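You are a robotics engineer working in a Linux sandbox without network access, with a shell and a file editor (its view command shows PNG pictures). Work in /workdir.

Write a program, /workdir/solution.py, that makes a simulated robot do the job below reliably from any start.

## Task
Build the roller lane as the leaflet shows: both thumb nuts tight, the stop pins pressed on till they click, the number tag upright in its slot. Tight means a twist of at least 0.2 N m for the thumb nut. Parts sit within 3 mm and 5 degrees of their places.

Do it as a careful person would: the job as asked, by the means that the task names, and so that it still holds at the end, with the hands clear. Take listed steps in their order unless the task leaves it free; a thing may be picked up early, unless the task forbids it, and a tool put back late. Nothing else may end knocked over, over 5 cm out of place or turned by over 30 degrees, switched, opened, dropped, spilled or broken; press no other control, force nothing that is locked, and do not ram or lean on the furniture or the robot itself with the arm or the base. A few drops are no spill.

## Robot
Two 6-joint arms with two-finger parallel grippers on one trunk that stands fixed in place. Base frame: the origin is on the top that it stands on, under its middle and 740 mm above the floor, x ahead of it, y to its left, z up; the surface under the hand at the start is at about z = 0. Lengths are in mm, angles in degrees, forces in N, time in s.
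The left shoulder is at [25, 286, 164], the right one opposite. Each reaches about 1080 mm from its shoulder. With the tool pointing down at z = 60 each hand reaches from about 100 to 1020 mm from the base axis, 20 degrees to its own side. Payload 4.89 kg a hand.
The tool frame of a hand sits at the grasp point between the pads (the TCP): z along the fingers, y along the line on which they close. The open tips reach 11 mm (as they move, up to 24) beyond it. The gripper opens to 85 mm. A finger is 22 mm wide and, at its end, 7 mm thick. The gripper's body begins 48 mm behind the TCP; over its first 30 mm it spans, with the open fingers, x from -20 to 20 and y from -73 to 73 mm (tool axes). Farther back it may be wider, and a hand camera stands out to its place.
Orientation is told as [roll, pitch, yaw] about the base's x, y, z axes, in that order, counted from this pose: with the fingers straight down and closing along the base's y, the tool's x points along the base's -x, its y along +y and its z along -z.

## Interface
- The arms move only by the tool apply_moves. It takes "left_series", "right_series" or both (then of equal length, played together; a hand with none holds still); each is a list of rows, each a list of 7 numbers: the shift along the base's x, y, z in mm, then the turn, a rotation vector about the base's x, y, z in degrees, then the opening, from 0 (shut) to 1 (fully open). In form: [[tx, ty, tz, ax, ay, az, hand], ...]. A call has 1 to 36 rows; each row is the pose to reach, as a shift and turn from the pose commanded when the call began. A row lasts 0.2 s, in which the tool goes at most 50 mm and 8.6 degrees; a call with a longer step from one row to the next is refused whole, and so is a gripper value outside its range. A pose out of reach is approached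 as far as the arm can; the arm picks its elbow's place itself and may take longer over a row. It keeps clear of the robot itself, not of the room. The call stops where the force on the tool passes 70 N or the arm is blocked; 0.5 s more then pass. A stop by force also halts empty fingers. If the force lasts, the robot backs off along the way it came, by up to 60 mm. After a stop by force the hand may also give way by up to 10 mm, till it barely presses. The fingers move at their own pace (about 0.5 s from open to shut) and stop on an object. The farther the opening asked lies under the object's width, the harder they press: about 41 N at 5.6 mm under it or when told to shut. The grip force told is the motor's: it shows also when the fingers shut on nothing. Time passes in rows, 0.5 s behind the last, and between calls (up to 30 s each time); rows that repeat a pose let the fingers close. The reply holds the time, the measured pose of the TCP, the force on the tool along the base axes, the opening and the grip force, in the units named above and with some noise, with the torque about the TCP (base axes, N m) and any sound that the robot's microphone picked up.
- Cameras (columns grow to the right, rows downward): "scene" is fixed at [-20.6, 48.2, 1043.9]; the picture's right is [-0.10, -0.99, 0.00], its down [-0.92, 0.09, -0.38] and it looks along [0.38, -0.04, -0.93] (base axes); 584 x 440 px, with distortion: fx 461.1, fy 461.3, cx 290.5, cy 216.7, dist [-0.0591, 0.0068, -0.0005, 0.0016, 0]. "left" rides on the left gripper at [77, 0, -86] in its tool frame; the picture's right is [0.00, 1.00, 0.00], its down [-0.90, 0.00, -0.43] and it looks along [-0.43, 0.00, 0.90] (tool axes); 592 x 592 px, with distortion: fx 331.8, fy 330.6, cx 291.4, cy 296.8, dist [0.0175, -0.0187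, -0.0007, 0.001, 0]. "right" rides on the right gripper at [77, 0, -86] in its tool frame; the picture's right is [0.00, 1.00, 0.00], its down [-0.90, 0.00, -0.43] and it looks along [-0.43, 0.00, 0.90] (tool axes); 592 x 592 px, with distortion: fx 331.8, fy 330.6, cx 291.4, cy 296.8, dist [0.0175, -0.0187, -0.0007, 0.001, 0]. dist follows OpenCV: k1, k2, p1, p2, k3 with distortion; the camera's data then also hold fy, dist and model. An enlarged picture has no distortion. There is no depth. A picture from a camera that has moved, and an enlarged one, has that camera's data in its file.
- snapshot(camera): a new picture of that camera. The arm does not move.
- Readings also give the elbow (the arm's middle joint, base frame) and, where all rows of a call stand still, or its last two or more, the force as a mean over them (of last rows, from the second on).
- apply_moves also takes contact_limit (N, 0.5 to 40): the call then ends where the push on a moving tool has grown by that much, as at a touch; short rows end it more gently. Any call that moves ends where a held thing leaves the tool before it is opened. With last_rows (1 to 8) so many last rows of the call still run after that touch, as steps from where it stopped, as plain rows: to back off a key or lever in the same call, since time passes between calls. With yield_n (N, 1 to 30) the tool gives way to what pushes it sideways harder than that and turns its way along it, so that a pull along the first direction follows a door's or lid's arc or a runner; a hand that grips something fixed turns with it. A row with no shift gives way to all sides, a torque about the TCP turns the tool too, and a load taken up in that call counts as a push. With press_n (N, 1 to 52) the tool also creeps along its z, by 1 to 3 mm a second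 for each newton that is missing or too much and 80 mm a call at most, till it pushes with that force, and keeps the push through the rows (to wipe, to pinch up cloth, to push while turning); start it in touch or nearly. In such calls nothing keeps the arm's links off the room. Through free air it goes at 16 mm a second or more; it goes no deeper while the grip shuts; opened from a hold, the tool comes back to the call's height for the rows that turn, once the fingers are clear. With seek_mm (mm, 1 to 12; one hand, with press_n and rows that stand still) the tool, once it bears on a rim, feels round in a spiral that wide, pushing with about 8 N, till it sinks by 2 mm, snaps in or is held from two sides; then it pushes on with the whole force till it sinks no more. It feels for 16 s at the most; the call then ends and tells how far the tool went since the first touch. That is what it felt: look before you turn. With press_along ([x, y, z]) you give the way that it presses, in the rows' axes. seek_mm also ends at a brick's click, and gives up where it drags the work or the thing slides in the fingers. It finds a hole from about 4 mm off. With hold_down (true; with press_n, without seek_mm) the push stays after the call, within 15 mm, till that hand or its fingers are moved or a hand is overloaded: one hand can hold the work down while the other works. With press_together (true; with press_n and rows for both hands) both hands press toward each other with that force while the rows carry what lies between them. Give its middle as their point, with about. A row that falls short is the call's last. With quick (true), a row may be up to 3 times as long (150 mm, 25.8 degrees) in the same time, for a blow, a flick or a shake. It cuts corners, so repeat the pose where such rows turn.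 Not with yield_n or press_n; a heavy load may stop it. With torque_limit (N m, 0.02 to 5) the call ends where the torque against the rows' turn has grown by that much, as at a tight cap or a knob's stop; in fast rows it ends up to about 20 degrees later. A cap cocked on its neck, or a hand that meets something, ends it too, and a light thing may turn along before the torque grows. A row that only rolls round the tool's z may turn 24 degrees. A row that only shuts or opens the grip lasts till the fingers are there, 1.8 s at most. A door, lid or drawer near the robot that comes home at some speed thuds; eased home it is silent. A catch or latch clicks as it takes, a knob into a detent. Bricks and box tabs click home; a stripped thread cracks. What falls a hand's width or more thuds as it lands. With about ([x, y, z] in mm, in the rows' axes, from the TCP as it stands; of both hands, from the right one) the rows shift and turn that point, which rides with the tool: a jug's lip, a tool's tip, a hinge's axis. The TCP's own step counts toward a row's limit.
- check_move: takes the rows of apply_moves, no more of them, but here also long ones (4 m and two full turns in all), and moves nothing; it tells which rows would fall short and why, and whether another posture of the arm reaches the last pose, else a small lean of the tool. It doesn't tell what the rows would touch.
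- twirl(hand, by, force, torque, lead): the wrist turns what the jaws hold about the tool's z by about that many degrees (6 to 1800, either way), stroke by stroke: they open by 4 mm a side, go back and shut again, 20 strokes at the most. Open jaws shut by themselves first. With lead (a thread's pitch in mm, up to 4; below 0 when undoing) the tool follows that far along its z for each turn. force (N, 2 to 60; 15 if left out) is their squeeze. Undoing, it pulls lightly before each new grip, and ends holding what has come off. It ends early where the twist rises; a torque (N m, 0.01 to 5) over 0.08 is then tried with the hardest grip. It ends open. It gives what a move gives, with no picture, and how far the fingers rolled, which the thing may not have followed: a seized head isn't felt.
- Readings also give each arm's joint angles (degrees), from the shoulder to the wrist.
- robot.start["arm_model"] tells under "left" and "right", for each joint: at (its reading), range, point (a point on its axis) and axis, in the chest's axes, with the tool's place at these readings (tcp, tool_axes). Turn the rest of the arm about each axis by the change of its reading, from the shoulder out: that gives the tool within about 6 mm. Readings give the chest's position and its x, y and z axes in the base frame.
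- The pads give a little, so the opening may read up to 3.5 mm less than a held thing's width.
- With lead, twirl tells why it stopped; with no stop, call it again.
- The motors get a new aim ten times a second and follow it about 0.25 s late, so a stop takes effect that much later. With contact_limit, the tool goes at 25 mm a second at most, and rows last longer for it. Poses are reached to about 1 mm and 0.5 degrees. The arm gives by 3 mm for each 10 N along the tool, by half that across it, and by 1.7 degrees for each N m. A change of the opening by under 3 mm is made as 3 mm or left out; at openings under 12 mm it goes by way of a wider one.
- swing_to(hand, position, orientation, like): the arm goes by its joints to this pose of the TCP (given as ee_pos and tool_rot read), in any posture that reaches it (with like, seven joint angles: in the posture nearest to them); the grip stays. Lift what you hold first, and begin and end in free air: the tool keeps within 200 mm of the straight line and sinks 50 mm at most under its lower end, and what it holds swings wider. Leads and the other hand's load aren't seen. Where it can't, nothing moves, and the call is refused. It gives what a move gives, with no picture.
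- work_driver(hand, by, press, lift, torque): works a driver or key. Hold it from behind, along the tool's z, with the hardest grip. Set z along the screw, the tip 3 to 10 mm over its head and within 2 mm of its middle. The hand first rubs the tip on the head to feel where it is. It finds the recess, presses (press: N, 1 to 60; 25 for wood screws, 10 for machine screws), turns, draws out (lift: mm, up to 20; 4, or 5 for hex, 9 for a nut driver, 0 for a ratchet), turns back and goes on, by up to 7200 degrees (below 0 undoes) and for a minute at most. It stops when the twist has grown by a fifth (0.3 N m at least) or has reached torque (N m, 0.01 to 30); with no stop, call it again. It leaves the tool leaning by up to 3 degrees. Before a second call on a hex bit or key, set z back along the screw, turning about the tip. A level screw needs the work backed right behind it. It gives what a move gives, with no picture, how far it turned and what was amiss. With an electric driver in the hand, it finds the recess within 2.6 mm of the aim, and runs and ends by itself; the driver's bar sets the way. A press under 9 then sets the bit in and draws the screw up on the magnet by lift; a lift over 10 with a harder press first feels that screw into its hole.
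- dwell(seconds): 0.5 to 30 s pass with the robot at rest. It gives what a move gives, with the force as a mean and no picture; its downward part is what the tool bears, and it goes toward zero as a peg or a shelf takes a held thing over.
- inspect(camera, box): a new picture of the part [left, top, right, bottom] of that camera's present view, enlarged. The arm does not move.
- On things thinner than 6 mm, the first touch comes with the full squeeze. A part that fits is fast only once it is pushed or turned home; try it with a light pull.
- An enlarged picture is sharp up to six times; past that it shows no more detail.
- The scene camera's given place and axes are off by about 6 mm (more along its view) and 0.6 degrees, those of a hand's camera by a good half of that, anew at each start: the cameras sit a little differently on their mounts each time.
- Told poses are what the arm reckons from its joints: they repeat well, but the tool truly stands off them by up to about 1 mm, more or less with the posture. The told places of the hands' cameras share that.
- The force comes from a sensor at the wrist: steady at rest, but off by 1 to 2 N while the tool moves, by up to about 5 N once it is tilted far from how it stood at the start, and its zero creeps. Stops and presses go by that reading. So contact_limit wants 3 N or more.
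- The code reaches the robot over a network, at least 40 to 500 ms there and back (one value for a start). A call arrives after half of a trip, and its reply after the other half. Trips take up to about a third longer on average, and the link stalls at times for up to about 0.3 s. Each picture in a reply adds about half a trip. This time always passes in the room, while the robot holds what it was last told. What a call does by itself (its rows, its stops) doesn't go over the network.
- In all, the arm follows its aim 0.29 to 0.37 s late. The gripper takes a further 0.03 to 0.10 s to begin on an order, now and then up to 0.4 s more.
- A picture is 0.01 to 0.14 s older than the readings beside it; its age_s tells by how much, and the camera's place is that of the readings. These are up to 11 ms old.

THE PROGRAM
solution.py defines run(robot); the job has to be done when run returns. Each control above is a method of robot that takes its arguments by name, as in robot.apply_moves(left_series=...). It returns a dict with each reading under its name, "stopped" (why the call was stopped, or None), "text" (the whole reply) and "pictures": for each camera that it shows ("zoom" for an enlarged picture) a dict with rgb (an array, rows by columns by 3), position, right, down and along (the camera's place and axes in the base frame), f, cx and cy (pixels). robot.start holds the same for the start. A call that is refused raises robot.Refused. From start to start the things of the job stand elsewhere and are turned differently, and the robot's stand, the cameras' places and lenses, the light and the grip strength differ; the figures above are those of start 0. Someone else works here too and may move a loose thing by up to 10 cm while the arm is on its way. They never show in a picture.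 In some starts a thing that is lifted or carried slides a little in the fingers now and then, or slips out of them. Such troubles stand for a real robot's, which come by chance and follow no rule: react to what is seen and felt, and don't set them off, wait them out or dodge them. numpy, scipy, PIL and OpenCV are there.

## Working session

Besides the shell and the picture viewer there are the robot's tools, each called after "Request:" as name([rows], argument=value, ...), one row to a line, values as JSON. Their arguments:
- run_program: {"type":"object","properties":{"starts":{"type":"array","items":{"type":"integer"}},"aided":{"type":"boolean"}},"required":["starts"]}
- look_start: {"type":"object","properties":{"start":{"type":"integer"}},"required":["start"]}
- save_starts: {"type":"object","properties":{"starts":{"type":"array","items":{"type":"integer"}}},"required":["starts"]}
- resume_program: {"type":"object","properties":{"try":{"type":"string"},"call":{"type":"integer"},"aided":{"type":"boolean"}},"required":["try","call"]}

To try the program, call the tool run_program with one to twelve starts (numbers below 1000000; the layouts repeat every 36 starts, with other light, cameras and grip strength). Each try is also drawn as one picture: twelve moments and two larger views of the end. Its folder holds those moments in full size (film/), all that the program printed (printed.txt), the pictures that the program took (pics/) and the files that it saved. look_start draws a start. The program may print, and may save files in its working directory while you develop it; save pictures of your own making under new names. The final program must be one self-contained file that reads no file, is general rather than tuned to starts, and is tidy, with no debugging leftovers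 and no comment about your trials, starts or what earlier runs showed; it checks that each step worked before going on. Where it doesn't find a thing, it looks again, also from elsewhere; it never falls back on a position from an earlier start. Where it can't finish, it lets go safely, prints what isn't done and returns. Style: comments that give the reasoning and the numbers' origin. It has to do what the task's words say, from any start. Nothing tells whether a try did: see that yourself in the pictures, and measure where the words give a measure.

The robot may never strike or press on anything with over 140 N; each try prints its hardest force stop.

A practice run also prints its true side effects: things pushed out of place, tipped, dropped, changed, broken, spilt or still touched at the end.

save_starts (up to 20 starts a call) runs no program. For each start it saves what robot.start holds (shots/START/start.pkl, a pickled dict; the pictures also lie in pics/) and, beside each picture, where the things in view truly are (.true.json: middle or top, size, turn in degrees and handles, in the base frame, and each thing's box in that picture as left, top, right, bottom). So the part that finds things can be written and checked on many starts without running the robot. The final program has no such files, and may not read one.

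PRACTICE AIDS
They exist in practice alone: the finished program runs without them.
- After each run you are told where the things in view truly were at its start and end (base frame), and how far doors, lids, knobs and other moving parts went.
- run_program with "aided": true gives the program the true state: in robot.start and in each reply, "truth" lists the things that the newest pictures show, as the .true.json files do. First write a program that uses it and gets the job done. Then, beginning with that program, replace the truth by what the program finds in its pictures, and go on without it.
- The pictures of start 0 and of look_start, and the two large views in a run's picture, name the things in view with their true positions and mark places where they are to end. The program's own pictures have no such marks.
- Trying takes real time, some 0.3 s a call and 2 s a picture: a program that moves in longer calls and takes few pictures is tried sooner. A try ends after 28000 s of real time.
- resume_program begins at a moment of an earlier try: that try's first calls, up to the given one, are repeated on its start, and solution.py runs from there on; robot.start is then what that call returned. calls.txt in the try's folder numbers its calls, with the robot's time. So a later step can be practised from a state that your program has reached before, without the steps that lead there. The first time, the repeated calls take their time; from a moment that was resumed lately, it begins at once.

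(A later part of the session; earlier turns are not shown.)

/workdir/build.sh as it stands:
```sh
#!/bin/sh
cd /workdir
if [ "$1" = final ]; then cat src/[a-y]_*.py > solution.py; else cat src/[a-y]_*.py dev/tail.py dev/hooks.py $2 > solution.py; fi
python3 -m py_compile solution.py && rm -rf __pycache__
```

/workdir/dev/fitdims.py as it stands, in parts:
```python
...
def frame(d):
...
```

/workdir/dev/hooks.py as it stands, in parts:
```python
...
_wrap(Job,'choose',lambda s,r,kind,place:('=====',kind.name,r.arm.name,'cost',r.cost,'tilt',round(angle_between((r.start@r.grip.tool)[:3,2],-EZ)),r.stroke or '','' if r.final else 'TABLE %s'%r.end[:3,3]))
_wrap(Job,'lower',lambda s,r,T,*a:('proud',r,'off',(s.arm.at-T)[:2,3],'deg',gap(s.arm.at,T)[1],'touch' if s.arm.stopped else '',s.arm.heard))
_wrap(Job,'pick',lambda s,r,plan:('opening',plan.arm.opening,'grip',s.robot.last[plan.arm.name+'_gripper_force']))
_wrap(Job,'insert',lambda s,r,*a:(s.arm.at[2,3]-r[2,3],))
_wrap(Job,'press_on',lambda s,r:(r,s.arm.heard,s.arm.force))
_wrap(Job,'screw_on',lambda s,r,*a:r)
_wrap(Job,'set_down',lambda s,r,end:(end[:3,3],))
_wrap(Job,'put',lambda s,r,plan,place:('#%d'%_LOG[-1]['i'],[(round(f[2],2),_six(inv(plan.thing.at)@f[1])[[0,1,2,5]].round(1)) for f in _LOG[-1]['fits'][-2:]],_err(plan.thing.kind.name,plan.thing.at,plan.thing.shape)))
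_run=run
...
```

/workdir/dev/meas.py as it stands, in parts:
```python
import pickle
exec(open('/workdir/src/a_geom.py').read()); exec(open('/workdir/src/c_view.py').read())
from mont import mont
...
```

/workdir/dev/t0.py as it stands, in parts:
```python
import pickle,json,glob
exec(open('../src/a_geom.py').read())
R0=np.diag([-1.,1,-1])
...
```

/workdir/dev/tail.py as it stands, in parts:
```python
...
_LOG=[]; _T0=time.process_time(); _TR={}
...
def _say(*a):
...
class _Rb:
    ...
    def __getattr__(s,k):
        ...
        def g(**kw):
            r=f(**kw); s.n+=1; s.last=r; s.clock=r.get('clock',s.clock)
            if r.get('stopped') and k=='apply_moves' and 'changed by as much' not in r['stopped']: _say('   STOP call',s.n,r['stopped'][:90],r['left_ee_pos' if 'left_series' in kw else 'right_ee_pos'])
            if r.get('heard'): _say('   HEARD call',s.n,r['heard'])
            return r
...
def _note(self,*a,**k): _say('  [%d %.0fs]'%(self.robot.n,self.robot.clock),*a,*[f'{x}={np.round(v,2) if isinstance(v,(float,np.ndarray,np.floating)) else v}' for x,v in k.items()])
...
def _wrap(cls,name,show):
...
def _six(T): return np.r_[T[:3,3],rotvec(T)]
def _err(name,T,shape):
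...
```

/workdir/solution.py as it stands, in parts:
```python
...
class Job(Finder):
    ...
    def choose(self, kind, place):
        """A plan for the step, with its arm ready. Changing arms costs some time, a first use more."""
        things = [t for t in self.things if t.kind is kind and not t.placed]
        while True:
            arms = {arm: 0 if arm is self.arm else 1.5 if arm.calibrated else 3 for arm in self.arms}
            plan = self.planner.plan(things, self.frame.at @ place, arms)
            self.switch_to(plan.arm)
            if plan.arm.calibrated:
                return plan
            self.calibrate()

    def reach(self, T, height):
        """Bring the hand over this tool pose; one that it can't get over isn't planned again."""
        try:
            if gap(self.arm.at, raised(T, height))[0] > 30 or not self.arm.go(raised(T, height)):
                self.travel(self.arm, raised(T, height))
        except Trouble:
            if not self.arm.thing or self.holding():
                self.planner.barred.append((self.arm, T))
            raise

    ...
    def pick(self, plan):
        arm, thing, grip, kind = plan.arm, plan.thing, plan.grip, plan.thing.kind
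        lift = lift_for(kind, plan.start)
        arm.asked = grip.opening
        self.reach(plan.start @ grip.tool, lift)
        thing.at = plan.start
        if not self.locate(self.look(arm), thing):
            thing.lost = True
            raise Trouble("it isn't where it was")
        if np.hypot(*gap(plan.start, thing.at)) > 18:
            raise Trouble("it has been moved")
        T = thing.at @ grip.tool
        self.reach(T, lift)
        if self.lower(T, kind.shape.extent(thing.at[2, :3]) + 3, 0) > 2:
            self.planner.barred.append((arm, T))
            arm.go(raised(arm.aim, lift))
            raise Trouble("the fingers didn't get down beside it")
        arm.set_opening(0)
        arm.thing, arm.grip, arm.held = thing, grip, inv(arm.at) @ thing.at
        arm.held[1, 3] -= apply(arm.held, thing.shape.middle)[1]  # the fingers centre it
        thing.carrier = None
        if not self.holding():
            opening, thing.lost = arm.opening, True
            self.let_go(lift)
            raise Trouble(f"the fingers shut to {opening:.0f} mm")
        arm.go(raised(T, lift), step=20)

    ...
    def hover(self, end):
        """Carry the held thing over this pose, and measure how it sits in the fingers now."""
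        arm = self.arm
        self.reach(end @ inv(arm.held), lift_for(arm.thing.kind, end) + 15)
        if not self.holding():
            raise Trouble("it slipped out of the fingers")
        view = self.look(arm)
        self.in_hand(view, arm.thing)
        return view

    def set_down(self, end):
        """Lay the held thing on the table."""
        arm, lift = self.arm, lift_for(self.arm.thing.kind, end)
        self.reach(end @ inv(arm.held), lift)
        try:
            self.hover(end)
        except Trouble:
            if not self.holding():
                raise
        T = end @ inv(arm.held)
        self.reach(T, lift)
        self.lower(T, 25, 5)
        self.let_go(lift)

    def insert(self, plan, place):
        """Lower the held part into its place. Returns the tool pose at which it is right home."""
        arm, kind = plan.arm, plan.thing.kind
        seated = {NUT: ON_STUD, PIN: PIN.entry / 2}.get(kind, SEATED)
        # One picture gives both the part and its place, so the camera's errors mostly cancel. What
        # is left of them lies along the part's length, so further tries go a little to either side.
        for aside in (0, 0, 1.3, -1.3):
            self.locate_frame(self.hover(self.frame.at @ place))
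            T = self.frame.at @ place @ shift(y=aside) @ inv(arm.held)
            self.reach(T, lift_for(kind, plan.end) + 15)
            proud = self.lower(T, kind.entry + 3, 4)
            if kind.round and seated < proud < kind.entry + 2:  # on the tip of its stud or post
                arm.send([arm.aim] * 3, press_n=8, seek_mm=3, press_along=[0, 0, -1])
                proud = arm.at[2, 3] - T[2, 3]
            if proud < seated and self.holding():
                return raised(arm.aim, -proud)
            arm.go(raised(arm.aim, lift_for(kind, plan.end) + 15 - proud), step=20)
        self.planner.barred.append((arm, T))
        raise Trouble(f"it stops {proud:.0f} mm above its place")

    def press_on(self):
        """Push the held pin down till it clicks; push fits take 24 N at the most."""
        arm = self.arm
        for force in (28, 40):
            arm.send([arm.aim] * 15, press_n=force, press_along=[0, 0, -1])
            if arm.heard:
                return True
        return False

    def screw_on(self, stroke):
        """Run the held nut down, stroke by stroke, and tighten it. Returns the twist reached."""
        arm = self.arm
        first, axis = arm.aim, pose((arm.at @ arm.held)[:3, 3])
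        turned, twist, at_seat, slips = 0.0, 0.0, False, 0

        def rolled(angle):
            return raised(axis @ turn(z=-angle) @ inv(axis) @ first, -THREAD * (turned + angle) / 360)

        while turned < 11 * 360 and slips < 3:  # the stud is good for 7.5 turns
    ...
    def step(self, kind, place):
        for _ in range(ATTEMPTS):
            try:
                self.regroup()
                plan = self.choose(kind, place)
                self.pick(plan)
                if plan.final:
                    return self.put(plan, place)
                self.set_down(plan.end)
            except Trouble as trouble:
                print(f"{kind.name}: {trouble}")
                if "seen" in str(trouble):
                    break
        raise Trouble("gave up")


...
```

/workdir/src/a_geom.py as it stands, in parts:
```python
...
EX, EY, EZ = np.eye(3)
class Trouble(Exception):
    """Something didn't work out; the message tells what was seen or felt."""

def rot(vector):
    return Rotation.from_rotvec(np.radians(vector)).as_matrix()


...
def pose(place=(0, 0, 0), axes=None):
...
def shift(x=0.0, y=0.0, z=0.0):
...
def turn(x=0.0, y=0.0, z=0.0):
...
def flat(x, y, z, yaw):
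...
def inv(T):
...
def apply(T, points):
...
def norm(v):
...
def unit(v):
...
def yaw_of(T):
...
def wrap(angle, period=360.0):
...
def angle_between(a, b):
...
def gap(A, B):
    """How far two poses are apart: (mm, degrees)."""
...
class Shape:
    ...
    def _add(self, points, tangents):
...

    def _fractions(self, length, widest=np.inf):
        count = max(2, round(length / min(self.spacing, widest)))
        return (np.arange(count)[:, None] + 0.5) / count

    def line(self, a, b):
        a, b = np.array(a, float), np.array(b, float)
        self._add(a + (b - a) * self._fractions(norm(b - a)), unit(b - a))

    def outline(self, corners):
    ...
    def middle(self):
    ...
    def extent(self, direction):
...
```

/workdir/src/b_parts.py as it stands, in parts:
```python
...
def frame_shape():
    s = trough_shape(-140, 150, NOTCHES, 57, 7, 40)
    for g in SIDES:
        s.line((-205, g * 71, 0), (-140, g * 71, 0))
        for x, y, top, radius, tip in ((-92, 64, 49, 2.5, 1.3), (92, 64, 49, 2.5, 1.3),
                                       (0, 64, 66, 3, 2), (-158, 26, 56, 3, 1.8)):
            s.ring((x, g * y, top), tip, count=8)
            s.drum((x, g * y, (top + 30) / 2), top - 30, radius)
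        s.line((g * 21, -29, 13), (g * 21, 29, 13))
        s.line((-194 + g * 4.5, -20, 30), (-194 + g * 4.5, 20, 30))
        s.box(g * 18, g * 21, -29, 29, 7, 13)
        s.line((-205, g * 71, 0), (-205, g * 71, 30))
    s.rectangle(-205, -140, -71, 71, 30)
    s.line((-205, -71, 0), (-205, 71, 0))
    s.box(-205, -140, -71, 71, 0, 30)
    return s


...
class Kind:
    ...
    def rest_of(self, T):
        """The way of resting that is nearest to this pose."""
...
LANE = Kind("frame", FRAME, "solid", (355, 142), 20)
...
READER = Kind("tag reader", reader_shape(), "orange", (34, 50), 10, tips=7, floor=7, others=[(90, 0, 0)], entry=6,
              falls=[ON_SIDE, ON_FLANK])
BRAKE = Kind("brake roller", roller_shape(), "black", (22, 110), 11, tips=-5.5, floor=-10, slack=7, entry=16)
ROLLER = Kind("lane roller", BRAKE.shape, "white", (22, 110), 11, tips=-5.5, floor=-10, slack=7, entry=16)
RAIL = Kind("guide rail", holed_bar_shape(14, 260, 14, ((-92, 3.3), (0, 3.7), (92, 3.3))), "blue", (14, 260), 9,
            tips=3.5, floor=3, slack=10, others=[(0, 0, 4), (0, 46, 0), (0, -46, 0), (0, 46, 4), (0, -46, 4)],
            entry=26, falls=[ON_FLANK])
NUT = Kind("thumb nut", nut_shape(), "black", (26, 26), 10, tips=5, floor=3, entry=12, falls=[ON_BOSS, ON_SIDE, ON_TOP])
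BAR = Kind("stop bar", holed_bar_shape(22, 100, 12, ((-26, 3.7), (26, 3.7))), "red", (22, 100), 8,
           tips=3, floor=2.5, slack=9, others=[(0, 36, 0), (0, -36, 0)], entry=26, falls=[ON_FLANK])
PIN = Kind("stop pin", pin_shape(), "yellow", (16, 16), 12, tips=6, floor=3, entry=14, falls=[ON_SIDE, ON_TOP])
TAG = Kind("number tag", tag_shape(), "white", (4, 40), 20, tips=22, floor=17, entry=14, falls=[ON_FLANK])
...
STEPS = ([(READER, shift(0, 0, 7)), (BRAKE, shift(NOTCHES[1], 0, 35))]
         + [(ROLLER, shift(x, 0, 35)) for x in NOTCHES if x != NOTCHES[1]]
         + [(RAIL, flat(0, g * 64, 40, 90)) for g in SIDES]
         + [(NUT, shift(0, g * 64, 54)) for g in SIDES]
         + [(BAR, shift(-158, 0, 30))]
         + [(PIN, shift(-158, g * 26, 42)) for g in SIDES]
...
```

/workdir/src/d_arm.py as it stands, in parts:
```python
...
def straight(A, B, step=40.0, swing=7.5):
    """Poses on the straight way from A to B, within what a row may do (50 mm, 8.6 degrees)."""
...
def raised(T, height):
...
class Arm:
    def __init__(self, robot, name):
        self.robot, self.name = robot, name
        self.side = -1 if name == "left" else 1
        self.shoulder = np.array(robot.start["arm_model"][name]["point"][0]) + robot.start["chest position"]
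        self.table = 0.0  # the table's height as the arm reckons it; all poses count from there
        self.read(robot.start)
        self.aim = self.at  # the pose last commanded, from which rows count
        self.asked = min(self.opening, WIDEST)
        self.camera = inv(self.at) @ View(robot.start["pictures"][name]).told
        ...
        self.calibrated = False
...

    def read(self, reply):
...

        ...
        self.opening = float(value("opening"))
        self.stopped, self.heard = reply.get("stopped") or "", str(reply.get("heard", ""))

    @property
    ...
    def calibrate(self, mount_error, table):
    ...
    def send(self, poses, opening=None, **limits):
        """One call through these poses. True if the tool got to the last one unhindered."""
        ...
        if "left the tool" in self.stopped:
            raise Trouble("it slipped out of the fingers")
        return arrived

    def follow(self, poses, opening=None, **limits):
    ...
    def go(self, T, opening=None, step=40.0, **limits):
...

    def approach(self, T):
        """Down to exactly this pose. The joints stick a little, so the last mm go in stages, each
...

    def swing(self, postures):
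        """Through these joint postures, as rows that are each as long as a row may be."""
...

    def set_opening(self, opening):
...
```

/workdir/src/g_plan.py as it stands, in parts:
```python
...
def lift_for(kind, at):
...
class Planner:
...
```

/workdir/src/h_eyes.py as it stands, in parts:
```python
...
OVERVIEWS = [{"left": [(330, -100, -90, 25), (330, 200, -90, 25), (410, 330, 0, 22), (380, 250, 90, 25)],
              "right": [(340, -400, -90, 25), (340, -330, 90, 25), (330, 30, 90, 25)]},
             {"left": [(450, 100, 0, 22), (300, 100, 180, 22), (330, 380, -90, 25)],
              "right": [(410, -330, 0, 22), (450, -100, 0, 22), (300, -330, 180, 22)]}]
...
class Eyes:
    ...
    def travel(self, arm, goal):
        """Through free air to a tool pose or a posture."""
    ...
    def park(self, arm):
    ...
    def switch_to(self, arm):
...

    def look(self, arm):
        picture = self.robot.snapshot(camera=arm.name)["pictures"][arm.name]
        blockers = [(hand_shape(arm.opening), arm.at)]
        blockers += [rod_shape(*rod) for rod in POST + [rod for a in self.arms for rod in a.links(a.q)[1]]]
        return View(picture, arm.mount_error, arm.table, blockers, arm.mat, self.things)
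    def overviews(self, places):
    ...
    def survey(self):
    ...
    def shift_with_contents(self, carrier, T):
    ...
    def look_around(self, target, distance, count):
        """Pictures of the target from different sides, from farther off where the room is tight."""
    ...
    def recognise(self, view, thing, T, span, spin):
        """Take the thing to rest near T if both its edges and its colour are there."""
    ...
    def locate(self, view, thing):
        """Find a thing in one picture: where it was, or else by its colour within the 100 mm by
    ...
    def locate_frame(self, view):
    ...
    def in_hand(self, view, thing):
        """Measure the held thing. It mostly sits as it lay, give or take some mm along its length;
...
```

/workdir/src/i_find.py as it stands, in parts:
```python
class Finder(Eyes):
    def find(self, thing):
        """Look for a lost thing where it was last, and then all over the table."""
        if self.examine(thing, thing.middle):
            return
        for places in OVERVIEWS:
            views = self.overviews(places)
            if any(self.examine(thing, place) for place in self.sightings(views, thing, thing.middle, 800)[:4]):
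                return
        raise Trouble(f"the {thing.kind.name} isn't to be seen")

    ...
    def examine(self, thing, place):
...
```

```bash
cd /workdir && cp -r src tmp/src_v2 && python3 - <<'E'
import re
p='src/d_arm.py'; s=open(p).read()
a=s.index('    def approach(self, T):'); b=s.index('    def swing(self')
s=s[:a]+s[b:]
s=s.replace('''        self.table = 0.0  # the table's height as the arm reckons it; all poses count from there
''','''        self.table = 0.0  # the table's height as the arm reckons it; all poses count from there
        self.heard = ""  # the sounds since this was last cleared
''')
s=s.replace('''        self.stopped, self.heard = reply.get("stopped") or "", str(reply.get("heard", ""))
''','''        self.stopped = reply.get("stopped") or ""
        self.heard += str(reply.get("heard") or "")
''')
open(p,'w').write(s)

p='src/b_parts.py'; s=open(p).read()
s=s.replace('''        s.line((-194 + g * 4.5, -20, 30), (-194 + g * 4.5, 20, 30))
''','''        s.line((-194 + g * 4.5, -20, 30), (-194 + g * 4.5, 20, 30))
        s.line((-198, g * 20.75, 30), (-190, g * 20.75, 30), count=6)  # the tag's slot has little play lengthwise
''')
open(p,'w').write(s)

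p='src/a_geom.py'; s=open(p).read()
s=s.replace('''    def _fractions(self, length, widest=np.inf):
        count = max(2, round(length / min(self.spacing, widest)))
        return (np.arange(count)[:, None] + 0.5) / count

    def line(self, a, b):
        a, b = np.array(a, float), np.array(b, float)
        self._add(a + (b - a) * self._fractions(norm(b - a)), unit(b - a))
''','''    def _fractions(self, length, widest=np.inf):
        count = max(2, round(length / min(self.spacing, widest)))
        return (np.arange(count)[:, None] + 0.5) / count

    def line(self, a, b, widest=np.inf):
        a, b = np.array(a, float), np.array(b, float)
        self._add(a + (b - a) * self._fractions(norm(b - a), widest), unit(b - a))
''')
open(p,'w').write(s)
p='src/b_parts.py'; s=open(p).read()
s=s.replace('count=6)  # the tag','widest=1)  # the tag')
open(p,'w').write(s)

p='src/h_eyes.py'; s=open(p).read()
s=s.replace('''    def look(self, arm):
''','''    def look(self, arm):
        if arm.thing:
            arm.thing.at = arm.at @ arm.held
''')
open(p,'w').write(s)
E
cat > src/k_job.py <<'E'


# ----------------------------------------------------------------------------------------------
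# The job.
# ----------------------------------------------------------------------------------------------

ATTEMPTS = 10  # moves for one part; standing up a nut that lies on its top takes two of them
TOUCH = 5.0  # N; the force reading is off by up to 2 N while the tool moves
SEATED = 3.0  # mm; a part that rests on a rim instead stands 6 mm or more proud
ON_STUD = 9.5  # mm; a nut takes the thread 7.5 mm over its seat, and the stud's tip is 12 mm over it
THREAD = 1.0  # mm a turn (M6)
TIGHT, TIGHT_ENOUGH = 0.3, 0.24  # N m; 0.2 is asked for, and a weak grip slips at about 0.3
DOWNWARD = [0, 0, -1]


class Job(Finder):
    def __init__(self, robot):
        super().__init__(robot)
        self.planner = Planner(self.room)
        self.faults = []  # of parts that are in their places

    def choose(self, kind, place):
        """A plan for the step, with its arm ready. Changing arms costs some time, a first use more."""
        things = [t for t in self.things if t.kind is kind and not t.placed]
        while True:
            arms = {arm: 0 if arm is self.arm else 1.5 if arm.calibrated else 3 for arm in self.arms}
            plan = self.planner.plan(things, self.frame.at @ place, arms)
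            self.switch_to(plan.arm)
            if plan.arm.calibrated:
                return plan
            self.calibrate()

    def reach(self, T, height):
        """Bring the hand over this tool pose; one that it can't get over isn't planned again."""
        try:
            if gap(self.arm.at, raised(T, height))[0] > 30 or not self.arm.go(raised(T, height)):
                self.travel(self.arm, raised(T, height))
        except Trouble:
            if not self.arm.thing or self.holding():
                self.planner.barred.append((self.arm, T))
            raise

    def lower(self, T, first_touch, beyond):
        """Down till the hand touches something or is so far beyond this tool pose; returns how far
        above the pose it has stopped. It goes slowly from 10 mm before it can first touch, since
        the joints, which stick a little, take that long to fall in line."""
        arm = self.arm
        if arm.go(raised(T, first_touch + 10)):
            arm.go(raised(T, -beyond), step=2, contact_limit=TOUCH)
        return arm.at[2, 3] - T[2, 3]

    def holding(self):
        return abs(self.arm.opening - self.arm.grip.width + 0.5) < 3.3  # the pads give by up to 3.5 mm

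    def pick(self, plan):
        arm, thing, grip, kind = plan.arm, plan.thing, plan.grip, plan.thing.kind
        lift = lift_for(kind, plan.start)
        arm.asked = grip.opening
        self.reach(plan.start @ grip.tool, lift)
        thing.at = plan.start
        if not self.locate(self.look(arm), thing):
            thing.lost = True
            raise Trouble("it isn't where it was")
        if np.hypot(*gap(plan.start, thing.at)) > 18:
            raise Trouble("it has been moved")
        T = thing.at @ grip.tool
        self.reach(T, lift)
        if self.lower(T, kind.shape.extent(thing.at[2, :3]), 0) > 2:
            self.planner.barred.append((arm, T))
            arm.go(raised(arm.aim, lift))
            raise Trouble("the fingers didn't get down beside it")
        arm.set_opening(0)
        arm.thing, arm.grip, arm.held = thing, grip, inv(arm.at) @ thing.at
        arm.held[1, 3] -= apply(arm.held, thing.shape.middle)[1]  # the fingers centre it
        thing.carrier = None
        if not self.holding():
            opening, thing.lost = arm.opening, True
            self.let_go(lift)
            raise Trouble(f"the fingers shut to {opening:.0f} mm")
        arm.go(raised(T, lift), step=20)

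    def let_go(self, lift):
        arm = self.arm
        arm.thing.at = arm.at @ arm.held
        arm.set_opening(arm.grip.opening)
        arm.thing = None
        arm.go(raised(arm.aim, lift), step=20)

    def hover(self, end):
        """Carry the held thing over this pose, and measure how it sits in the fingers now."""
        arm = self.arm
        self.reach(end @ inv(arm.held), lift_for(arm.thing.kind, end) + 15)
        if not self.holding():
            raise Trouble("it slipped out of the fingers")
        view = self.look(arm)
        self.in_hand(view, arm.thing)
        return view

    def set_down(self, end):
        """Lay the held thing on the table."""
        arm, lift = self.arm, lift_for(self.arm.thing.kind, end)
        self.reach(end @ inv(arm.held), lift)
        try:
            self.hover(end)
        except Trouble:
            if not self.holding():
                raise
        T = end @ inv(arm.held)
        self.reach(T, lift)
        self.lower(T, 15, 5)
        self.let_go(lift)

    def insert(self, place):
        """Lower the held part into its place in the frame, as far as it goes without force."""
        arm, kind = self.arm, self.arm.thing.kind
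        seated = {NUT: ON_STUD, PIN: PIN.entry / 2}.get(kind, SEATED)
        height = lift_for(kind, place) + 15
        # One picture gives both the part and its place, so the camera's errors mostly cancel. What
        # is left of them lies along the part's length, so further tries go a little to either side.
        for aside in (0, 0, 1, -1):
            self.locate_frame(self.hover(self.frame.at @ place))
            T = self.frame.at @ place @ shift(y=aside) @ inv(arm.held)
            self.reach(T, height)
            proud = self.lower(T, kind.entry, 4)
            if seated < proud < kind.entry + 2:  # on a rim, or on the tip of a stud or post
                arm.send([arm.aim] * 3, press_n=8, seek_mm=3, press_along=DOWNWARD)
                proud = arm.at[2, 3] - T[2, 3]
            if proud < seated and self.holding():
                return
            arm.go(raised(arm.aim, height - proud), step=20)
        self.planner.barred.append((arm, T))
        raise Trouble(f"it stops {proud:.0f} mm above its place")

    def press_on(self):
        """Push the held pin down till it clicks; push fits take 24 N at the most."""
        arm = self.arm
        for force in (28, 40):
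            arm.send([arm.aim] * 15, press_n=force, press_along=DOWNWARD)
            if "snap" in arm.heard or "click" in arm.heard:
                return
        # Without a click, only a light pull tells whether it is fast.
        if arm.go(raised(arm.aim, PIN.entry + 5), step=1, contact_limit=TOUCH):
            arm.go(raised(arm.aim, 25))
            raise Trouble("it doesn't click")

    def screw_on(self, stroke):
        """Run the held nut down, stroke by stroke, and tighten it. Returns the twist reached."""
        arm = self.arm
        first, axis = arm.aim, pose((arm.at @ arm.held)[:3, 3])
        turned, twist, at_seat, slips = 0.0, 0.0, False, 0

        def rolled(angle):
            return raised(axis @ turn(z=-angle) @ inv(axis) @ first, -THREAD * (turned + angle) / 360)

        while turned < 11 * 360 and slips < 4:  # the stud is good for 7.5 turns
            begin, zero = arm.at, arm.torque[2]
            if at_seat:
                # The twist rises over some 20 degrees. A stop by torque would twist the nut back,
                # so it is read at rest, between small steps.
                arm.set_opening(0)
                for angle in np.arange(3, min(stroke, 60), 3):
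                    arm.send([rolled(angle)] * 3)
                    twist = max(twist, arm.torque[2] - zero)
                    if twist > TIGHT:
                        break
                if twist > TIGHT_ENOUGH:
                    break
                at_seat = twist > 0.1
                slips += at_seat
            else:
                arm.send([arm.aim] + [rolled(angle) for angle in np.arange(7.5, stroke + 1, 7.5)], 0, torque_limit=0.1)
                at_seat = "torque" in arm.stopped
            if not self.holding():
                raise Trouble("it has come off the stud")
            turned += max(wrap(yaw_of(begin) - yaw_of(arm.at)), 10) * (twist < 0.1)
            arm.follow([arm.aim] + straight(arm.aim, rolled(0)), arm.grip.opening)
        return twist, turned / 360

    def put(self, place, stroke):
        """Fit the held part, let it go, and look whether it has stayed."""
        arm, thing, kind = self.arm, self.arm.thing, self.arm.thing.kind
        arm.heard = ""
        self.insert(place)
        if kind is NUT:
            twist, turns = self.screw_on(stroke)
            if twist < 0.2:
                self.faults.append(f"a {kind.name} is only tightened to {twist:.2f} N m")
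        elif kind is PIN:
            self.press_on()
        self.let_go(lift_for(kind, place) + 15)
        thing.at, thing.carrier = self.frame.at @ place, self.frame
        view = self.look(arm)
        self.locate_frame(view)
        if not self.recognise(view, thing, thing.at, 5, 3):
            thing.lost = True
            raise Trouble("it doesn't show in its place")

    def in_place(self, thing, place):
        """Whether a thing sits at this place in the frame, with a margin to the 3 mm and 5 degrees."""
        mm, degrees = min(gap(thing.at @ turn(z=angle), self.frame.at @ place) for angle in [0])
        off = inv(self.frame.at @ place) @ thing.at
        tilt = angle_between(off[:3, 1], EY) if thing.shape is ROLLER.shape else angle_between(off[:3, 2], EZ)
        spin = 0 if thing.kind.round else abs(wrap(yaw_of(off), 180))
        return norm(off[:3, 3]) < 2.5 and abs(wrap(tilt, 180)) < 4 and spin < 4

    def regroup(self):
        """After a mishap: find what isn't where it was, and empty the hand."""
        arm = self.arm
        if arm.thing and not self.holding():
            arm.thing.at, arm.thing.lost, arm.thing = arm.at @ arm.held, True, None
        for thing in self.things:
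            if thing.lost:
                self.find(thing)
        if arm.thing:
            self.switch_to(arm)
            spots = self.planner.spots(arm, arm.thing, arm.grip, arm.thing.kind.rest_of(arm.at @ arm.held))
            if not spots:
                raise Trouble("there is no room to lay it down")
            self.set_down(spots[0])

    def step(self, kind, place):
        for _ in range(ATTEMPTS):
            try:
                self.regroup()
                for thing in self.things:
                    if thing.kind is kind and not thing.placed and self.in_place(thing, place):
                        thing.placed, thing.carrier = True, self.frame
                        return
                plan = self.choose(kind, place)
                end = inv(self.frame.at) @ plan.end
                self.pick(plan)
                if plan.final:
                    self.put(end, plan.stroke)
                else:
                    self.set_down(plan.end)
            except Gone:
                raise
            except Trouble as trouble:
                print(f"{kind.name}: {trouble}")
        raise Trouble(f"the {kind.name} wouldn't go into its place")

    def withdraw(self):
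        """Lay down what a hand still holds, and draw both arms back."""
        for thing in self.things:
            thing.lost = False
        for action in (self.regroup, *(lambda arm=arm: self.park(arm) for arm in self.arms)):
            try:
                action()
            except (Trouble, self.robot.Refused) as trouble:
                print(f"While withdrawing: {trouble}")


def run(robot):
    job, done = Job(robot), 0
    try:
        job.survey()
        for kind, place in STEPS:
            job.step(kind, place)
            done += 1
    except (Trouble, robot.Refused) as trouble:
        print(f"Stopped: {trouble}")
    job.withdraw()
    undone = job.faults + [f"{kind.name} not fitted" for kind, _ in STEPS[done:]]
    print("Not done: " + "; ".join(undone) if undone else "The lane is built.")
E
python3 - <<'E'
p='/workdir/src/a_geom.py'; s=open(p).read()
s=s.replace('''

def rot(vector):''','''

class Gone(Trouble):
    """A thing is nowhere to be seen, so that trying again is of no use."""


def rot(vector):''',1)
open(p,'w').write(s)
p='/workdir/src/k_job.py'; s=open(p).read()
s=s.replace('''        mm, degrees = min(gap(thing.at @ turn(z=angle), self.frame.at @ place) for angle in [0])
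''','')
open(p,'w').write(s)
p='/workdir/src/i_find.py'; s=open(p).read()
s=s.replace('''        if self.examine(thing, thing.middle):
            return
''','''        if self.examine(thing, thing.middle):
            thing.lost = False
            return
''').replace("raise Trouble(f\"the {thing","raise Gone(f\"the {thing")
open(p,'w').write(s)
p='/workdir/dev/hooks.py'; s=open(p).read()
s=s.replace("_wrap(Job,'insert',lambda s,r,*a:(s.arm.at[2,3]-r[2,3],))\n","")
s=s.replace("'touch' if s.arm.stopped else '',s.arm.heard))","'touch %.0fN'%s.arm.force[2] if s.arm.stopped else ''))")
s=s.replace("""_wrap(Job,'put',lambda s,r,plan,place:('#%d'%_LOG[-1]['i'],[(round(f[2],2),_six(inv(plan.thing.at)@f[1])[[0,1,2,5]].round(1)) for f in _LOG[-1]['fits'][-2:]],_err(plan.thing.kind.name,plan.thing.at,plan.thing.shape)))""",
"""_wrap(Job,'put',lambda s,r,place,stroke:('#%d'%_LOG[-1]['i'],[(round(f[2],2),_six(inv(s.frame.at@place)@f[1])[[0,1,2,5]].round(1)) for f in _LOG[-1]['fits'][-2:]]))""")
open(p,'w').write(s)
p='/workdir/dev/tail.py'; s=open(p).read()
s=s.replace("""            if r.get('heard'):""","""            if 'seek_mm' in kw: _say('   SEEK call',s.n,[l for l in r['text'].split('\\n') if 'felt' in l or 'seek' in l or 'sank' in l or 'touch' in l][:2])
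            if r.get('heard'):""")
open(p,'w').write(s)
E
cat > dev/x1.py <<'E'
# first try of each insertion goes wrong on purpose
_ins=Job.insert; _low=Job.lower; _OFF=[None]; _RG=np.random.default_rng(3)
def insert(self,place):
    k=self.arm.thing.kind
    a=_RG.uniform(0,6.28); r={READER:2.5,RAIL:2.6,BAR:2.8,NUT:2.2,PIN:2.4,TAG:1.8}.get(k,0)
    d=np.array([np.cos(a),np.sin(a),0])*r
    if k is TAG: d=np.array([0.5,1.7,0])
    if k in(BRAKE,ROLLER): d=np.array([_RG.uniform(-2,2),_RG.choice([-3,3]),0])
    _OFF[0]=(self.frame.at@place)[:3,:3]@d; _note(self,'offset',d)
    return _ins(self,place)
def lower(self,T,*a):
    if _OFF[0] is not None: T=shift(*_OFF[0])@T; _OFF[0]=None
    return _low(self,T,*a)
Job.insert=insert; Job.lower=lower
E
./build.sh x dev/x1.py; grep -n "Refused" dev/tail.py
```

```text
14:        if k=='Refused': return f
```

Request:
run_program(starts=[1,2], aided=true)

```text
start 1: the program ran to its end; ended at 967 s after 415 calls; force stops 0; side effects: none; picture: runs/023_start1/film.png
truly, at the start (base frame, mm): lane frame middle [312.0, -22.0, 33.0], turned -89.0 degrees; tag reader middle [412.0, 379.0, 8.0], turned -135.0 degrees; lane roller middle [307.0, -248.0, 24.0], turned -96.0 degrees; brake roller middle [288.0, -415.0, 24.0], turned -96.0 degrees; lane roller middle [302.0, -289.0, 24.0], turned -96.0 degrees; lane roller middle [298.0, -331.0, 24.0], turned -96.0 degrees; lane roller middle [293.0, -373.0, 24.0], turned -96.0 degrees; lane roller middle [284.0, -456.0, 24.0], turned -96.0 degrees; guide rail middle [409.0, 41.0, 7.0], turned -89.0 degrees; guide rail middle [442.0, 19.0, 7.0], turned -91.0 degrees; stop bar middle [412.0, 208.0, 6.0], turned -92.0 degrees; number tag middle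 [294.0, 290.0, 24.0], turned -35.0 degrees; thumb nut middle [138.0, -26.0, 9.0], turned -138.0 degrees; stop pin middle [118.0, 100.0, 11.0], turned -176.0 degrees; thumb nut middle [475.0, 265.0, 9.0], turned -153.0 degrees; leaflet middle [586.0, 17.0, 133.0], turned -91.0 degrees
truly, at the end (base frame, mm): lane frame middle [311.0, -22.0, 33.0], turned -89.0 degrees; tag reader middle [310.0, -49.0, 15.0], turned 90.0 degrees; lane roller middle [310.0, -27.0, 35.0], turned -90.0 degrees; brake roller middle [310.0, 19.0, 35.0], turned -90.0 degrees; lane roller middle [311.0, 65.0, 35.0], turned -89.0 degrees; lane roller middle [313.0, -118.0, 35.0], turned -89.0 degrees; lane roller middle [313.0, -165.0, 35.0], turned -89.0 degrees; lane roller middle [311.0, -73.0, 35.0], turned -89.0 degrees; guide rail middle [375.0, -48.0, 47.0], turned -89.0 degrees; guide rail middle [246.0, -50.0, 47.0], turned -89.0 degrees; stop bar middle [309.0, 108.0, 36.0], turned -90.0 degrees; number tag middle [309.0, 144.0, 34.0], turned -179.0 degrees; thumb nut middle [375.0, -49.0, 62.0], turned -112.0 degrees; stop pin middle [283.0, 108.0, 53.0], turned 159.0 degrees; thumb nut middle [247.0, -50.0, 62.0], turned -114.0 degrees; stop pin middle [335.0, 109.0, 53.0], turned -152.0 degrees
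The lane is built.

start 2: the program ran to its end; ended at 445 s after 173 calls; force stops 0; side effects: none; picture: runs/023_start2/film.png
truly, at the start (base frame, mm): lane frame middle [296.0, -295.0, 33.0], turned -88.0 degrees; tag reader middle [407.0, -69.0, 8.0], turned 145.0 degrees; lane roller middle [294.0, -593.0, 24.0], turned -109.0 degrees; brake roller middle [240.0, -753.0, 24.0], turned -109.0 degrees; lane roller middle [280.0, -633.0, 24.0], turned -109.0 degrees; lane roller middle [267.0, -673.0, 24.0], turned -109.0 degrees; lane roller middle [254.0, -713.0, 24.0], turned -109.0 degrees; lane roller middle [227.0, -793.0, 24.0], turned -109.0 degrees; guide rail middle [409.0, -408.0, 7.0], turned -91.0 degrees; guide rail middle [465.0, -257.0, 7.0], turned 90.0 degrees; stop bar middle [580.0, 95.0, 6.0], turned -99.0 degrees; number tag middle [176.0, -71.0, 24.0], turned -19.0 degrees; thumb nut middle [222.0, 50.0, 9.0], turned -111.0 degrees; stop pin middle [420.0, 4.0, 11.0], turned 70.0 degrees; thumb nut middle [315.0, -3.0, 9.0], turned 107.0 degrees; stop pin middle [142.0, -283.0, 11.0], turned -161.0 degrees
truly, at the end (base frame, mm): lane frame middle [296.0, -295.0, 33.0], turned -88.0 degrees; tag reader middle [297.0, -322.0, 15.0], turned 92.0 degrees; lane roller middle [294.0, -593.0, 24.0], turned -109.0 degrees; brake roller middle [296.0, -254.0, 35.0], turned -88.0 degrees; lane roller middle [280.0, -633.0, 24.0], turned -109.0 degrees; lane roller middle [267.0, -673.0, 24.0], turned -109.0 degrees; lane roller middle [254.0, -713.0, 24.0], turned -109.0 degrees; lane roller middle [226.0, -794.0, 24.0], turned -109.0 degrees; guide rail middle [409.0, -408.0, 7.0], turned -91.0 degrees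; guide rail middle [465.0, -257.0, 7.0], turned 90.0 degrees; stop bar middle [580.0, 95.0, 6.0], turned -99.0 degrees; number tag middle [176.0, -71.0, 24.0], turned -19.0 degrees; thumb nut middle [222.0, 50.0, 9.0], turned -111.0 degrees; stop pin middle [420.0, 4.0, 11.0], turned 70.0 degrees; thumb nut middle [315.0, -3.0, 9.0], turned 107.0 degrees; stop pin middle [142.0, -283.0, 11.0], turned -161.0 degrees
lane roller: it slipped out of the fingers
lane roller: it isn't where it was
lane roller: it isn't where it was
lane roller: it isn't where it was
lane roller: it isn't where it was
lane roller: it isn't where it was
lane roller: it isn't where it was
lane roller: it isn't where it was
lane roller: it isn't where it was
lane roller: it isn't where it was
Stopped: the lane roller wouldn't go into its place
Not done: lane roller not fitted; lane roller not fitted; lane roller not fitted; lane roller not fitted; lane roller not fitted; guide rail not fitted; guide rail not fitted; thumb nut not fitted; thumb nut not fitted; stop bar not fitted; stop pin not fitted; stop pin not fitted; number tag not fitted
```

```bash
cd /workdir && grep  "offset\|lower\|SEEK\|put \|TROUBLE\|screw\|press" runs/023_start1/notes.txt | grep -v "proud.*deg [0-9.]* *$" | cut -c1-260; echo; tail -n +22 runs/023_start2/notes.txt | cut -c1-220 | head -60
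```

```text
  [40 96s] offset [2.15 1.28 0.  ]
  [46 106s] lower proud 6.25 off [0.06 0.11] deg 0.15 touch 0N
   SEEK call 47 ['the right tool went since the first touch: [-1.6, 2.2, -5.8]', 'stopped in row 3 (right hand): it sank and bears again, or is held from two sides; the commanded pose is now the measured one']
  [51 116s] put #14 [(0.8, array([-0.1, -0.6,  0.3, -0.1])), (0.8, array([-0.1, -0.6,  0.3, -0.1]))]
  [59 131s] offset [1.21 3.   0.  ]
  [64 140s] lower proud 14.24 off [0.32 0.27] deg 0.11 touch 1N
   SEEK call 65 ['the right tool went since the first touch: [-3.4, 0.2, -14.6]', 'stopped in row 3 (right hand): it sank and bears again, or is held from two sides; the commanded pose is now the measured one']
  [69 150s] put #17 [(0.69, array([ 0.2, -0.6,  0.2, -0.2])), (0.69, array([ 0.2, -0.7,  0.2, -0.2]))]
  [77 165s] offset [-0.27  3.    0.  ]
  [82 173s] lower proud 13.68 off [-0.42  0.33] deg 0.53 touch 0N
   SEEK call 83 ['the right tool went since the first touch: [-1.0, -0.9, -13.0]', 'stopped in row 3 (right hand): it sank and bears again, or is held from two sides; the commanded pose is now the measured one']
  [87 181s] put #20 [(0.63, array([0.2, 0.6, 0.4, 0.2])), (0.66, array([0.2, 0.7, 0.5, 0.2]))]
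  [95 196s] offset [-1.36  3.    0.  ]
  [100 204s] lower proud 14.19 off [ 0.58 -0.17] deg 0.51 touch -0N
   SEEK call 101 ['the right tool went since the first touch: [-3.7, -1.6, -13.9]', 'stopped in row 3 (right hand): it sank and bears again, or is held from two sides; the commanded pose is now the measured one']
  [105 215s] put #23 [(0.67, array([ 0.2,  0.4, -0.4, -0.2])), (0.72, array([ 0.2, -0.9,  0.6, -0.2]))]
  [113 230s] offset [-0.44  3.    0.  ]
  [118 238s] lower proud 14.52 off [ 0.82 -0.06] deg 0.22 touch 1N
   SEEK call 119 ['the right tool went since the first touch: [-0.2, -0.6, -6.3]', 'stopped in row 3 (right hand): it sank and bears again, or is held from two sides; the commanded pose is now the measured one']
  [125 251s] lower proud 4.39 off [-0.13  0.01] deg 0.11 touch 1N
   SEEK call 126 ['the right tool went since the first touch: [-0.2, -1.2, -3.7]', 'stopped in row 3 (right hand): it sank and bears again, or is held from two sides; the commanded pose is now the measured one']
  [130 262s] put #27 [(0.79, array([ 0.7, -0.4,  0.5,  0. ])), (0.78, array([ 0.7, -0.4,  0.5,  0. ]))]
  [138 276s] offset [-0.28  3.    0.  ]
  [143 284s] lower proud 14.1 off [-0.67 -0.16] deg 0.07 touch 0N
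   SEEK call 144 ['the right tool went since the first touch: [-1.6, -0.2, -13.5]', 'stopped in row 3 (right hand): it sank and bears again, or is held from two sides; the commanded pose is now the measured one']
  [148 291s] put #30 [(0.7, array([-0.1,  0.5,  0.5,  0.1])), (0.7, array([-0.1,  0.5,  0.5,  0.1]))]
  [156 306s] offset [1.83 3.   0.  ]
  [161 313s] lower proud 13.94 off [-0.09  0.74] deg 0.51 touch -0N
   SEEK call 162 ['the right tool went since the first touch: [-1.3, 0.8, -13.6]', 'stopped in row 3 (right hand): it sank and bears again, or is held from two sides; the commanded pose is now the measured one']
  [166 321s] put #33 [(0.74, array([ 0.3,  0.9,  0.6, -0.1])), (0.74, array([ 0.3,  1. ,  0.6, -0.1]))]
  [174 336s] offset [-0.55  2.54  0.  ]
  [179 344s] lower proud 26.52 off [-0.35 -0.97] deg 0.11 touch 1N
   SEEK call 180 ['the right tool went since the first touch: [-0.2, -1.3, -26.0]', 'stopped in row 3 (right hand): it sank and bears again, or is held from two sides; the commanded pose is now the measured one']
  [184 353s] put #36 [(0.92, array([-0.8,  0.3,  0. ,  0. ])), (0.93, array([-0.8,  0.3,  0. ,  0. ]))]
  [192 366s] offset [-1.55 -2.09  0.  ]
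  [197 373s] lower proud 25.69 off [ 0.26 -0.14] deg 0.27 touch 0N
   SEEK call 198 ['the right tool went since the first touch: [0.7, 2.8, -25.5]', 'stopped in row 3 (right hand): it sank and bears again, or is held from two sides; the commanded pose is now the measured one']
  [202 384s] put #39 [(0.91, array([-0.3,  0.8, -0.1,  0. ])), (0.91, array([-0.3,  0.8, -0.1,  0. ]))]
  [210 398s] offset [-0.73 -2.07  0.  ]
  [215 406s] lower proud 11.35 off [0.04 0.23] deg 0.24 touch 1N
   SEEK call 216 ['the right tool went since the first touch: [-0.6, 2.1, -6.0]', 'stopped in row 3 (right hand): it sank and bears again, or is held from two sides; the commanded pose is now the measured one']
  [264 593s] screw_on 0.32 6.03
  [268 597s] put #42 [(0.62, array([-0.4, -0.3,  0. ,  0. ])), (0.62, array([-0.4, -0.3,  0. ,  0. ]))]
  [276 610s] offset [-0.58  2.12  0.  ]
  [281 618s] lower proud 11.79 off [ 0.16 -0.06] deg 0.62 touch 1N
   SEEK call 282 ['the right tool went since the first touch: [0.8, -1.9, -5.9]', 'stopped in row 3 (right hand): it sank and bears again, or is held from two sides; the commanded pose is now the measured one']
  [332 808s] screw_on 0.32 6.01
  [336 812s] put #45 [(0.61, array([-0.1, -0.5,  0.2,  0. ])), (0.61, array([-0.1, -0.5,  0.2, -0. ]))]
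  [344 826s] offset [2.8  0.03 0.  ]
  [349 832s] lower proud 25.64 off [-0.06  0.37] deg 0.28 touch 1N
   SEEK call 350 ['the right tool went since the first touch: [-0.4, 1.9, -26.0]', 'stopped in row 3 (right hand): it sank and bears again, or is held from two sides; the commanded pose is now the measured one']
  [354 841s] put #48 [(0.95, array([ 0.3, -0.6, -0.1, -0.3])), (0.95, array([ 0.3, -0.6, -0.1, -0.3]))]
  [362 856s] offset [ 2.37 -0.41  0.  ]
  [367 864s] lower proud 14.08 off [-0.11 -0.32] deg 0.17 touch 2N
   SEEK call 368 ['the right tool went since the first touch: [-2.1, 1.9, -13.3]', 'stopped in row 3 (right hand): it sank and bears again, or is held from two sides; the commanded pose is now the measured one']
  [369 872s] press_on None snap [-3.7 -4.2 29.5]
  [373 877s] put #51 [(0.79, array([-0. ,  0.3,  0.1, -0. ])), (0.79, array([-0. ,  0.3,  0.1, -0. ]))]
  [381 892s] offset [-0.72  2.29  0.  ]
  [386 901s] lower proud 13.9 off [ 0.58 -0.14] deg 0.13 touch 2N
   SEEK call 387 ['the right tool went since the first touch: [-1.9, -1.1, -13.4]', 'stopped in row 3 (right hand): it sank and bears again, or is held from two sides; the commanded pose is now the measured one']
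  [388 910s] press_on None snap [-1.6 -6.8 27.9]
  [392 914s] put #54 [(0.76, array([0.2, 0.5, 0.2, 0. ])), (0.76, array([0.2, 0.6, 0.1, 0. ]))]
  [401 932s] offset [0.5 1.7 0. ]
  [407 943s] lower proud 14.63 off [-0.38  0.6 ] deg 0.1 touch 1N
   SEEK call 408 ['the right tool went since the first touch: [-1.6, -0.6, -13.9]', 'stopped in row 3 (right hand): it sank and bears again, or is held from two sides; the commanded pose is now the measured one']
  [412 953s] put #57 [(0.97, array([ 0.2, -0.2,  0. ,  0.4])), (0.97, array([ 0.2, -0.2,  0. ,  0.4]))]

  [59 139s] locate_frame [0.83, 0.83] [ 295.61 -322.12   -0.1 ] -88.53
  [62 146s] lower proud 14.75 off [0.31 0.06] deg 0.32 touch -1N
   STOP call 63 stopped in row 3 (right hand): it sank and bears again, or is held from two sides; the com [294.4, -254.4, 57.6]
   SEEK call 63 ['the right tool went since the first touch: [-2.9, -0.4, -9.0]', 'stopped in row 3 (right hand): it sank and bears again, or is held from two sides; the commanded pose is now the measured one']
  [66 154s] in_hand #17 [0.79, 0.65, 0.8] [-0.18 -0.05  0.13  0.17  0.1  -0.19] err [-1.6  0.8 -0.6]
  [66 154s] locate_frame [0.82, 0.82] [ 295.64 -321.98    0.03] -88.52
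  [69 162s] lower proud -0.28 off [ 0.73 -0.35] deg 0.13 touch -1N
  [73 166s] locate_frame [0.82, 0.82] [ 295.67 -322.19    0.1 ] -88.53
  [73 166s] put #18 [(0.69, array([ 0.4,  0.8, -0. , -0. ])), (0.69, array([ 0.4,  0.8, -0. , -0. ]))]
  [73 166s] choose ===== lane roller right cost 1.06 tilt 0  
  [75 172s] locate #19 True roller tray [0.82, 0.82] 
  [75 172s] locate #19 True lane roller [0.82, 0.73, 0.73] err [ 0.7  1.  -0.1]
  [78 180s] lower proud -0.34 off [0.35 0.08] deg 0.45 
   STOP call 81 stopped in row 5 (right hand): the held thing left the tool; the commanded pose is now the [227.9, -791.7, 109.0]
  [81 184s] pick TROUBLE it slipped out of the fingers
  [88 200s] locate #20 False lane roller [0.05, 0.05, 0.04] err [ 1.6  2.4 67.3]
  [88 200s] locate #21 False lane roller [0.09, 0.07, 0.08] err [ 1.6  2.4 67.3]
  [88 200s] locate #22 True lane roller [0.08, 0.38] err [ 5.8 -7.4 67. ]
  [88 200s] find lane roller [ 231.78 -801.44   90.97] [ 0. -0.  1.] err [ 5.8 -7.4 67. ]
  [88 200s] choose ===== lane roller right cost 1.06 tilt 0  
  [91 211s] locate #23 False lane roller [0.12, 0.05, 0.05] err [ 5.8 -7.4 67. ]
  [91 211s] pick TROUBLE it isn't where it was
  [98 229s] locate #24 False lane roller [0.06, 0.04, 0.04] err [ 5.8 -7.4 67. ]
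  [98 229s] locate #25 False lane roller [0.07, 0.06, 0.07] err [ 5.8 -7.4 67. ]
  [98 229s] locate #26 True lane roller [0.21, 0.41] err [ 7.2 -9.7 67. ]
  [98 229s] find lane roller [ 233.18 -803.71   90.98] [ 0. -0.  1.] err [ 7.2 -9.7 67. ]
  [98 229s] choose ===== lane roller right cost 1.06 tilt 0  
  [101 240s] locate #27 False lane roller [0.0, 0.06, 0.09] err [ 7.2 -9.7 67. ]
  [101 240s] pick TROUBLE it isn't where it was
  [108 257s] locate #28 False lane roller [0.05, 0.04, 0.07] err [ 7.2 -9.7 67. ]
  [108 257s] locate #29 False lane roller [0.23, 0.04, 0.05] err [ 7.2 -9.7 67. ]
  [108 257s] locate #30 True lane roller [0.45, 0.45] err [  7.2 -10.9  67. ]
  [108 257s] find lane roller [ 233.19 -804.91   91.04] [ 0. -0.  1.] err [  7.2 -10.9  67. ]
  [108 257s] choose ===== lane roller right cost 1.06 tilt 0  
  [111 269s] locate #31 False lane roller [0.16, 0.07, 0.09] err [  7.2 -10.9  67. ]
  [111 269s] pick TROUBLE it isn't where it was
  [118 286s] locate #32 False lane roller [0.04, 0.03, 0.05] err [  7.2 -10.9  67. ]
  [118 286s] locate #33 False lane roller [0.07, 0.07, 0.07] err [  7.2 -10.9  67. ]
  [118 286s] locate #34 True lane roller [0.46, 0.46] err [  7.4 -11.2  67.2]
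  [118 286s] find lane roller [ 233.35 -805.19   91.17] [ 0. -0.  1.] err [  7.4 -11.2  67.2]
  [118 286s] choose ===== lane roller right cost 1.06 tilt 0  
  [121 298s] locate #35 False lane roller [0.03, 0.08, 0.0] err [  7.4 -11.2  67.2]
  [121 298s] pick TROUBLE it isn't where it was
  [128 315s] locate #36 False lane roller [0.06, 0.04, 0.05] err [  7.4 -11.2  67.2]
  [128 315s] locate #37 False lane roller [0.08, 0.06, 0.07] err [  7.4 -11.2  67.2]
  [128 315s] locate #38 True lane roller [0.45, 0.45] err [  7.6 -11.5  67.3]
  [128 315s] find lane roller [ 233.57 -805.46   91.34] [ 0. -0.  1.] err [  7.6 -11.5  67.3]
  [128 315s] choose ===== lane roller right cost 1.06 tilt 0  
  [131 326s] locate #39 False lane roller [0.0, 0.05, 0.07] err [  7.6 -11.5  67.3]
  [131 326s] pick TROUBLE it isn't where it was
  [138 343s] locate #40 False lane roller [0.06, 0.02, 0.06] err [  7.6 -11.5  67.3]
  [138 343s] locate #41 False lane roller [0.05, 0.03, 0.07] err [  7.6 -11.5  67.3]
  [138 343s] locate #42 True lane roller [0.46, 0.46] err [  7.7 -11.3  67.4]
  [138 343s] find lane roller [ 233.67 -805.31   91.39] [ 0. -0.  1.] err [  7.7 -11.3  67.4]
  [138 343s] choose ===== lane roller right cost 1.06 tilt 0  
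  [141 354s] locate #43 False lane roller [0.0, 0.06, 0.09] err [  7.7 -11.3  67.4]
  [141 354s] pick TROUBLE it isn't where it was
  [148 371s] locate #44 False lane roller [0.06, 0.05, 0.06] err [  7.7 -11.3  67.4]
  [148 371s] locate #45 False lane roller [0.08, 0.06, 0.05] err [  7.7 -11.3  67.4]
  [148 371s] locate #46 True lane roller [0.44, 0.44] err [  7.5 -11.3  67.5]
```

```bash
cd /workdir && cat > dev/x2.py <<'E'
# truth-based finder, for statistics
def _true_pose(t,kind):
    c=np.array(t['centre'],float)
    if kind is LANE: return flat(c[0],c[1],0,t['yaw'])@shift(27.5)
    if kind in(BRAKE,ROLLER): return flat(*c,t['yaw'])
    if t['tilt']>8: return None
    return flat(c[0],c[1],t['foot_top_z'][0],t['yaw']+(90 if kind in(RAIL,TAG) else 0))
def find(self,thing):
    _note(self,'LOST',thing.kind.name,thing.middle)
    def pick_truth(views):
        known=[t.middle for t in self.things if t is not thing]
        c=[t for v in views for t in v.log['truth'] if t['name'].endswith(thing.kind.name) and min(norm(k-t['centre']) for k in known)>9]
        return min(c,key=lambda t:norm(thing.middle-t['centre'])) if c else None
    t=pick_truth(self.look_around(thing.middle*(1,1,0)+20*EZ,260,3))
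    if t is None or norm(thing.middle[:2]-t['centre'][:2])>60:
        t=pick_truth(self.overviews(OVERVIEWS[0]))
        if t is None: _note(self,'NOTSEEN'); raise Gone('not seen')
        self.look_around(np.array(t['centre'])*(1,1,0)+20*EZ,260,3)
    _note(self,'FOUND',{k:v for k,v in t.items() if k not in('box','name')})
    T=_true_pose(t,thing.kind)
    if T is None:
        thing.lost=False; thing.placed=True; thing.at=shift(*t['centre']); raise Gone('not upright')
    self.shift_with_contents(thing,T); thing.lost=False
Finder.find=find
_step=Job.step
def step(self,kind,place):
    try: _step(self,kind,place)
    except Gone:
        for t in self.things:
            if t.lost: t.lost=False; t.placed=True
        if kind in (RAIL,BAR): raise
Job.step=step
E
./build.sh x dev/x2.py
```

```text
(no output)
```

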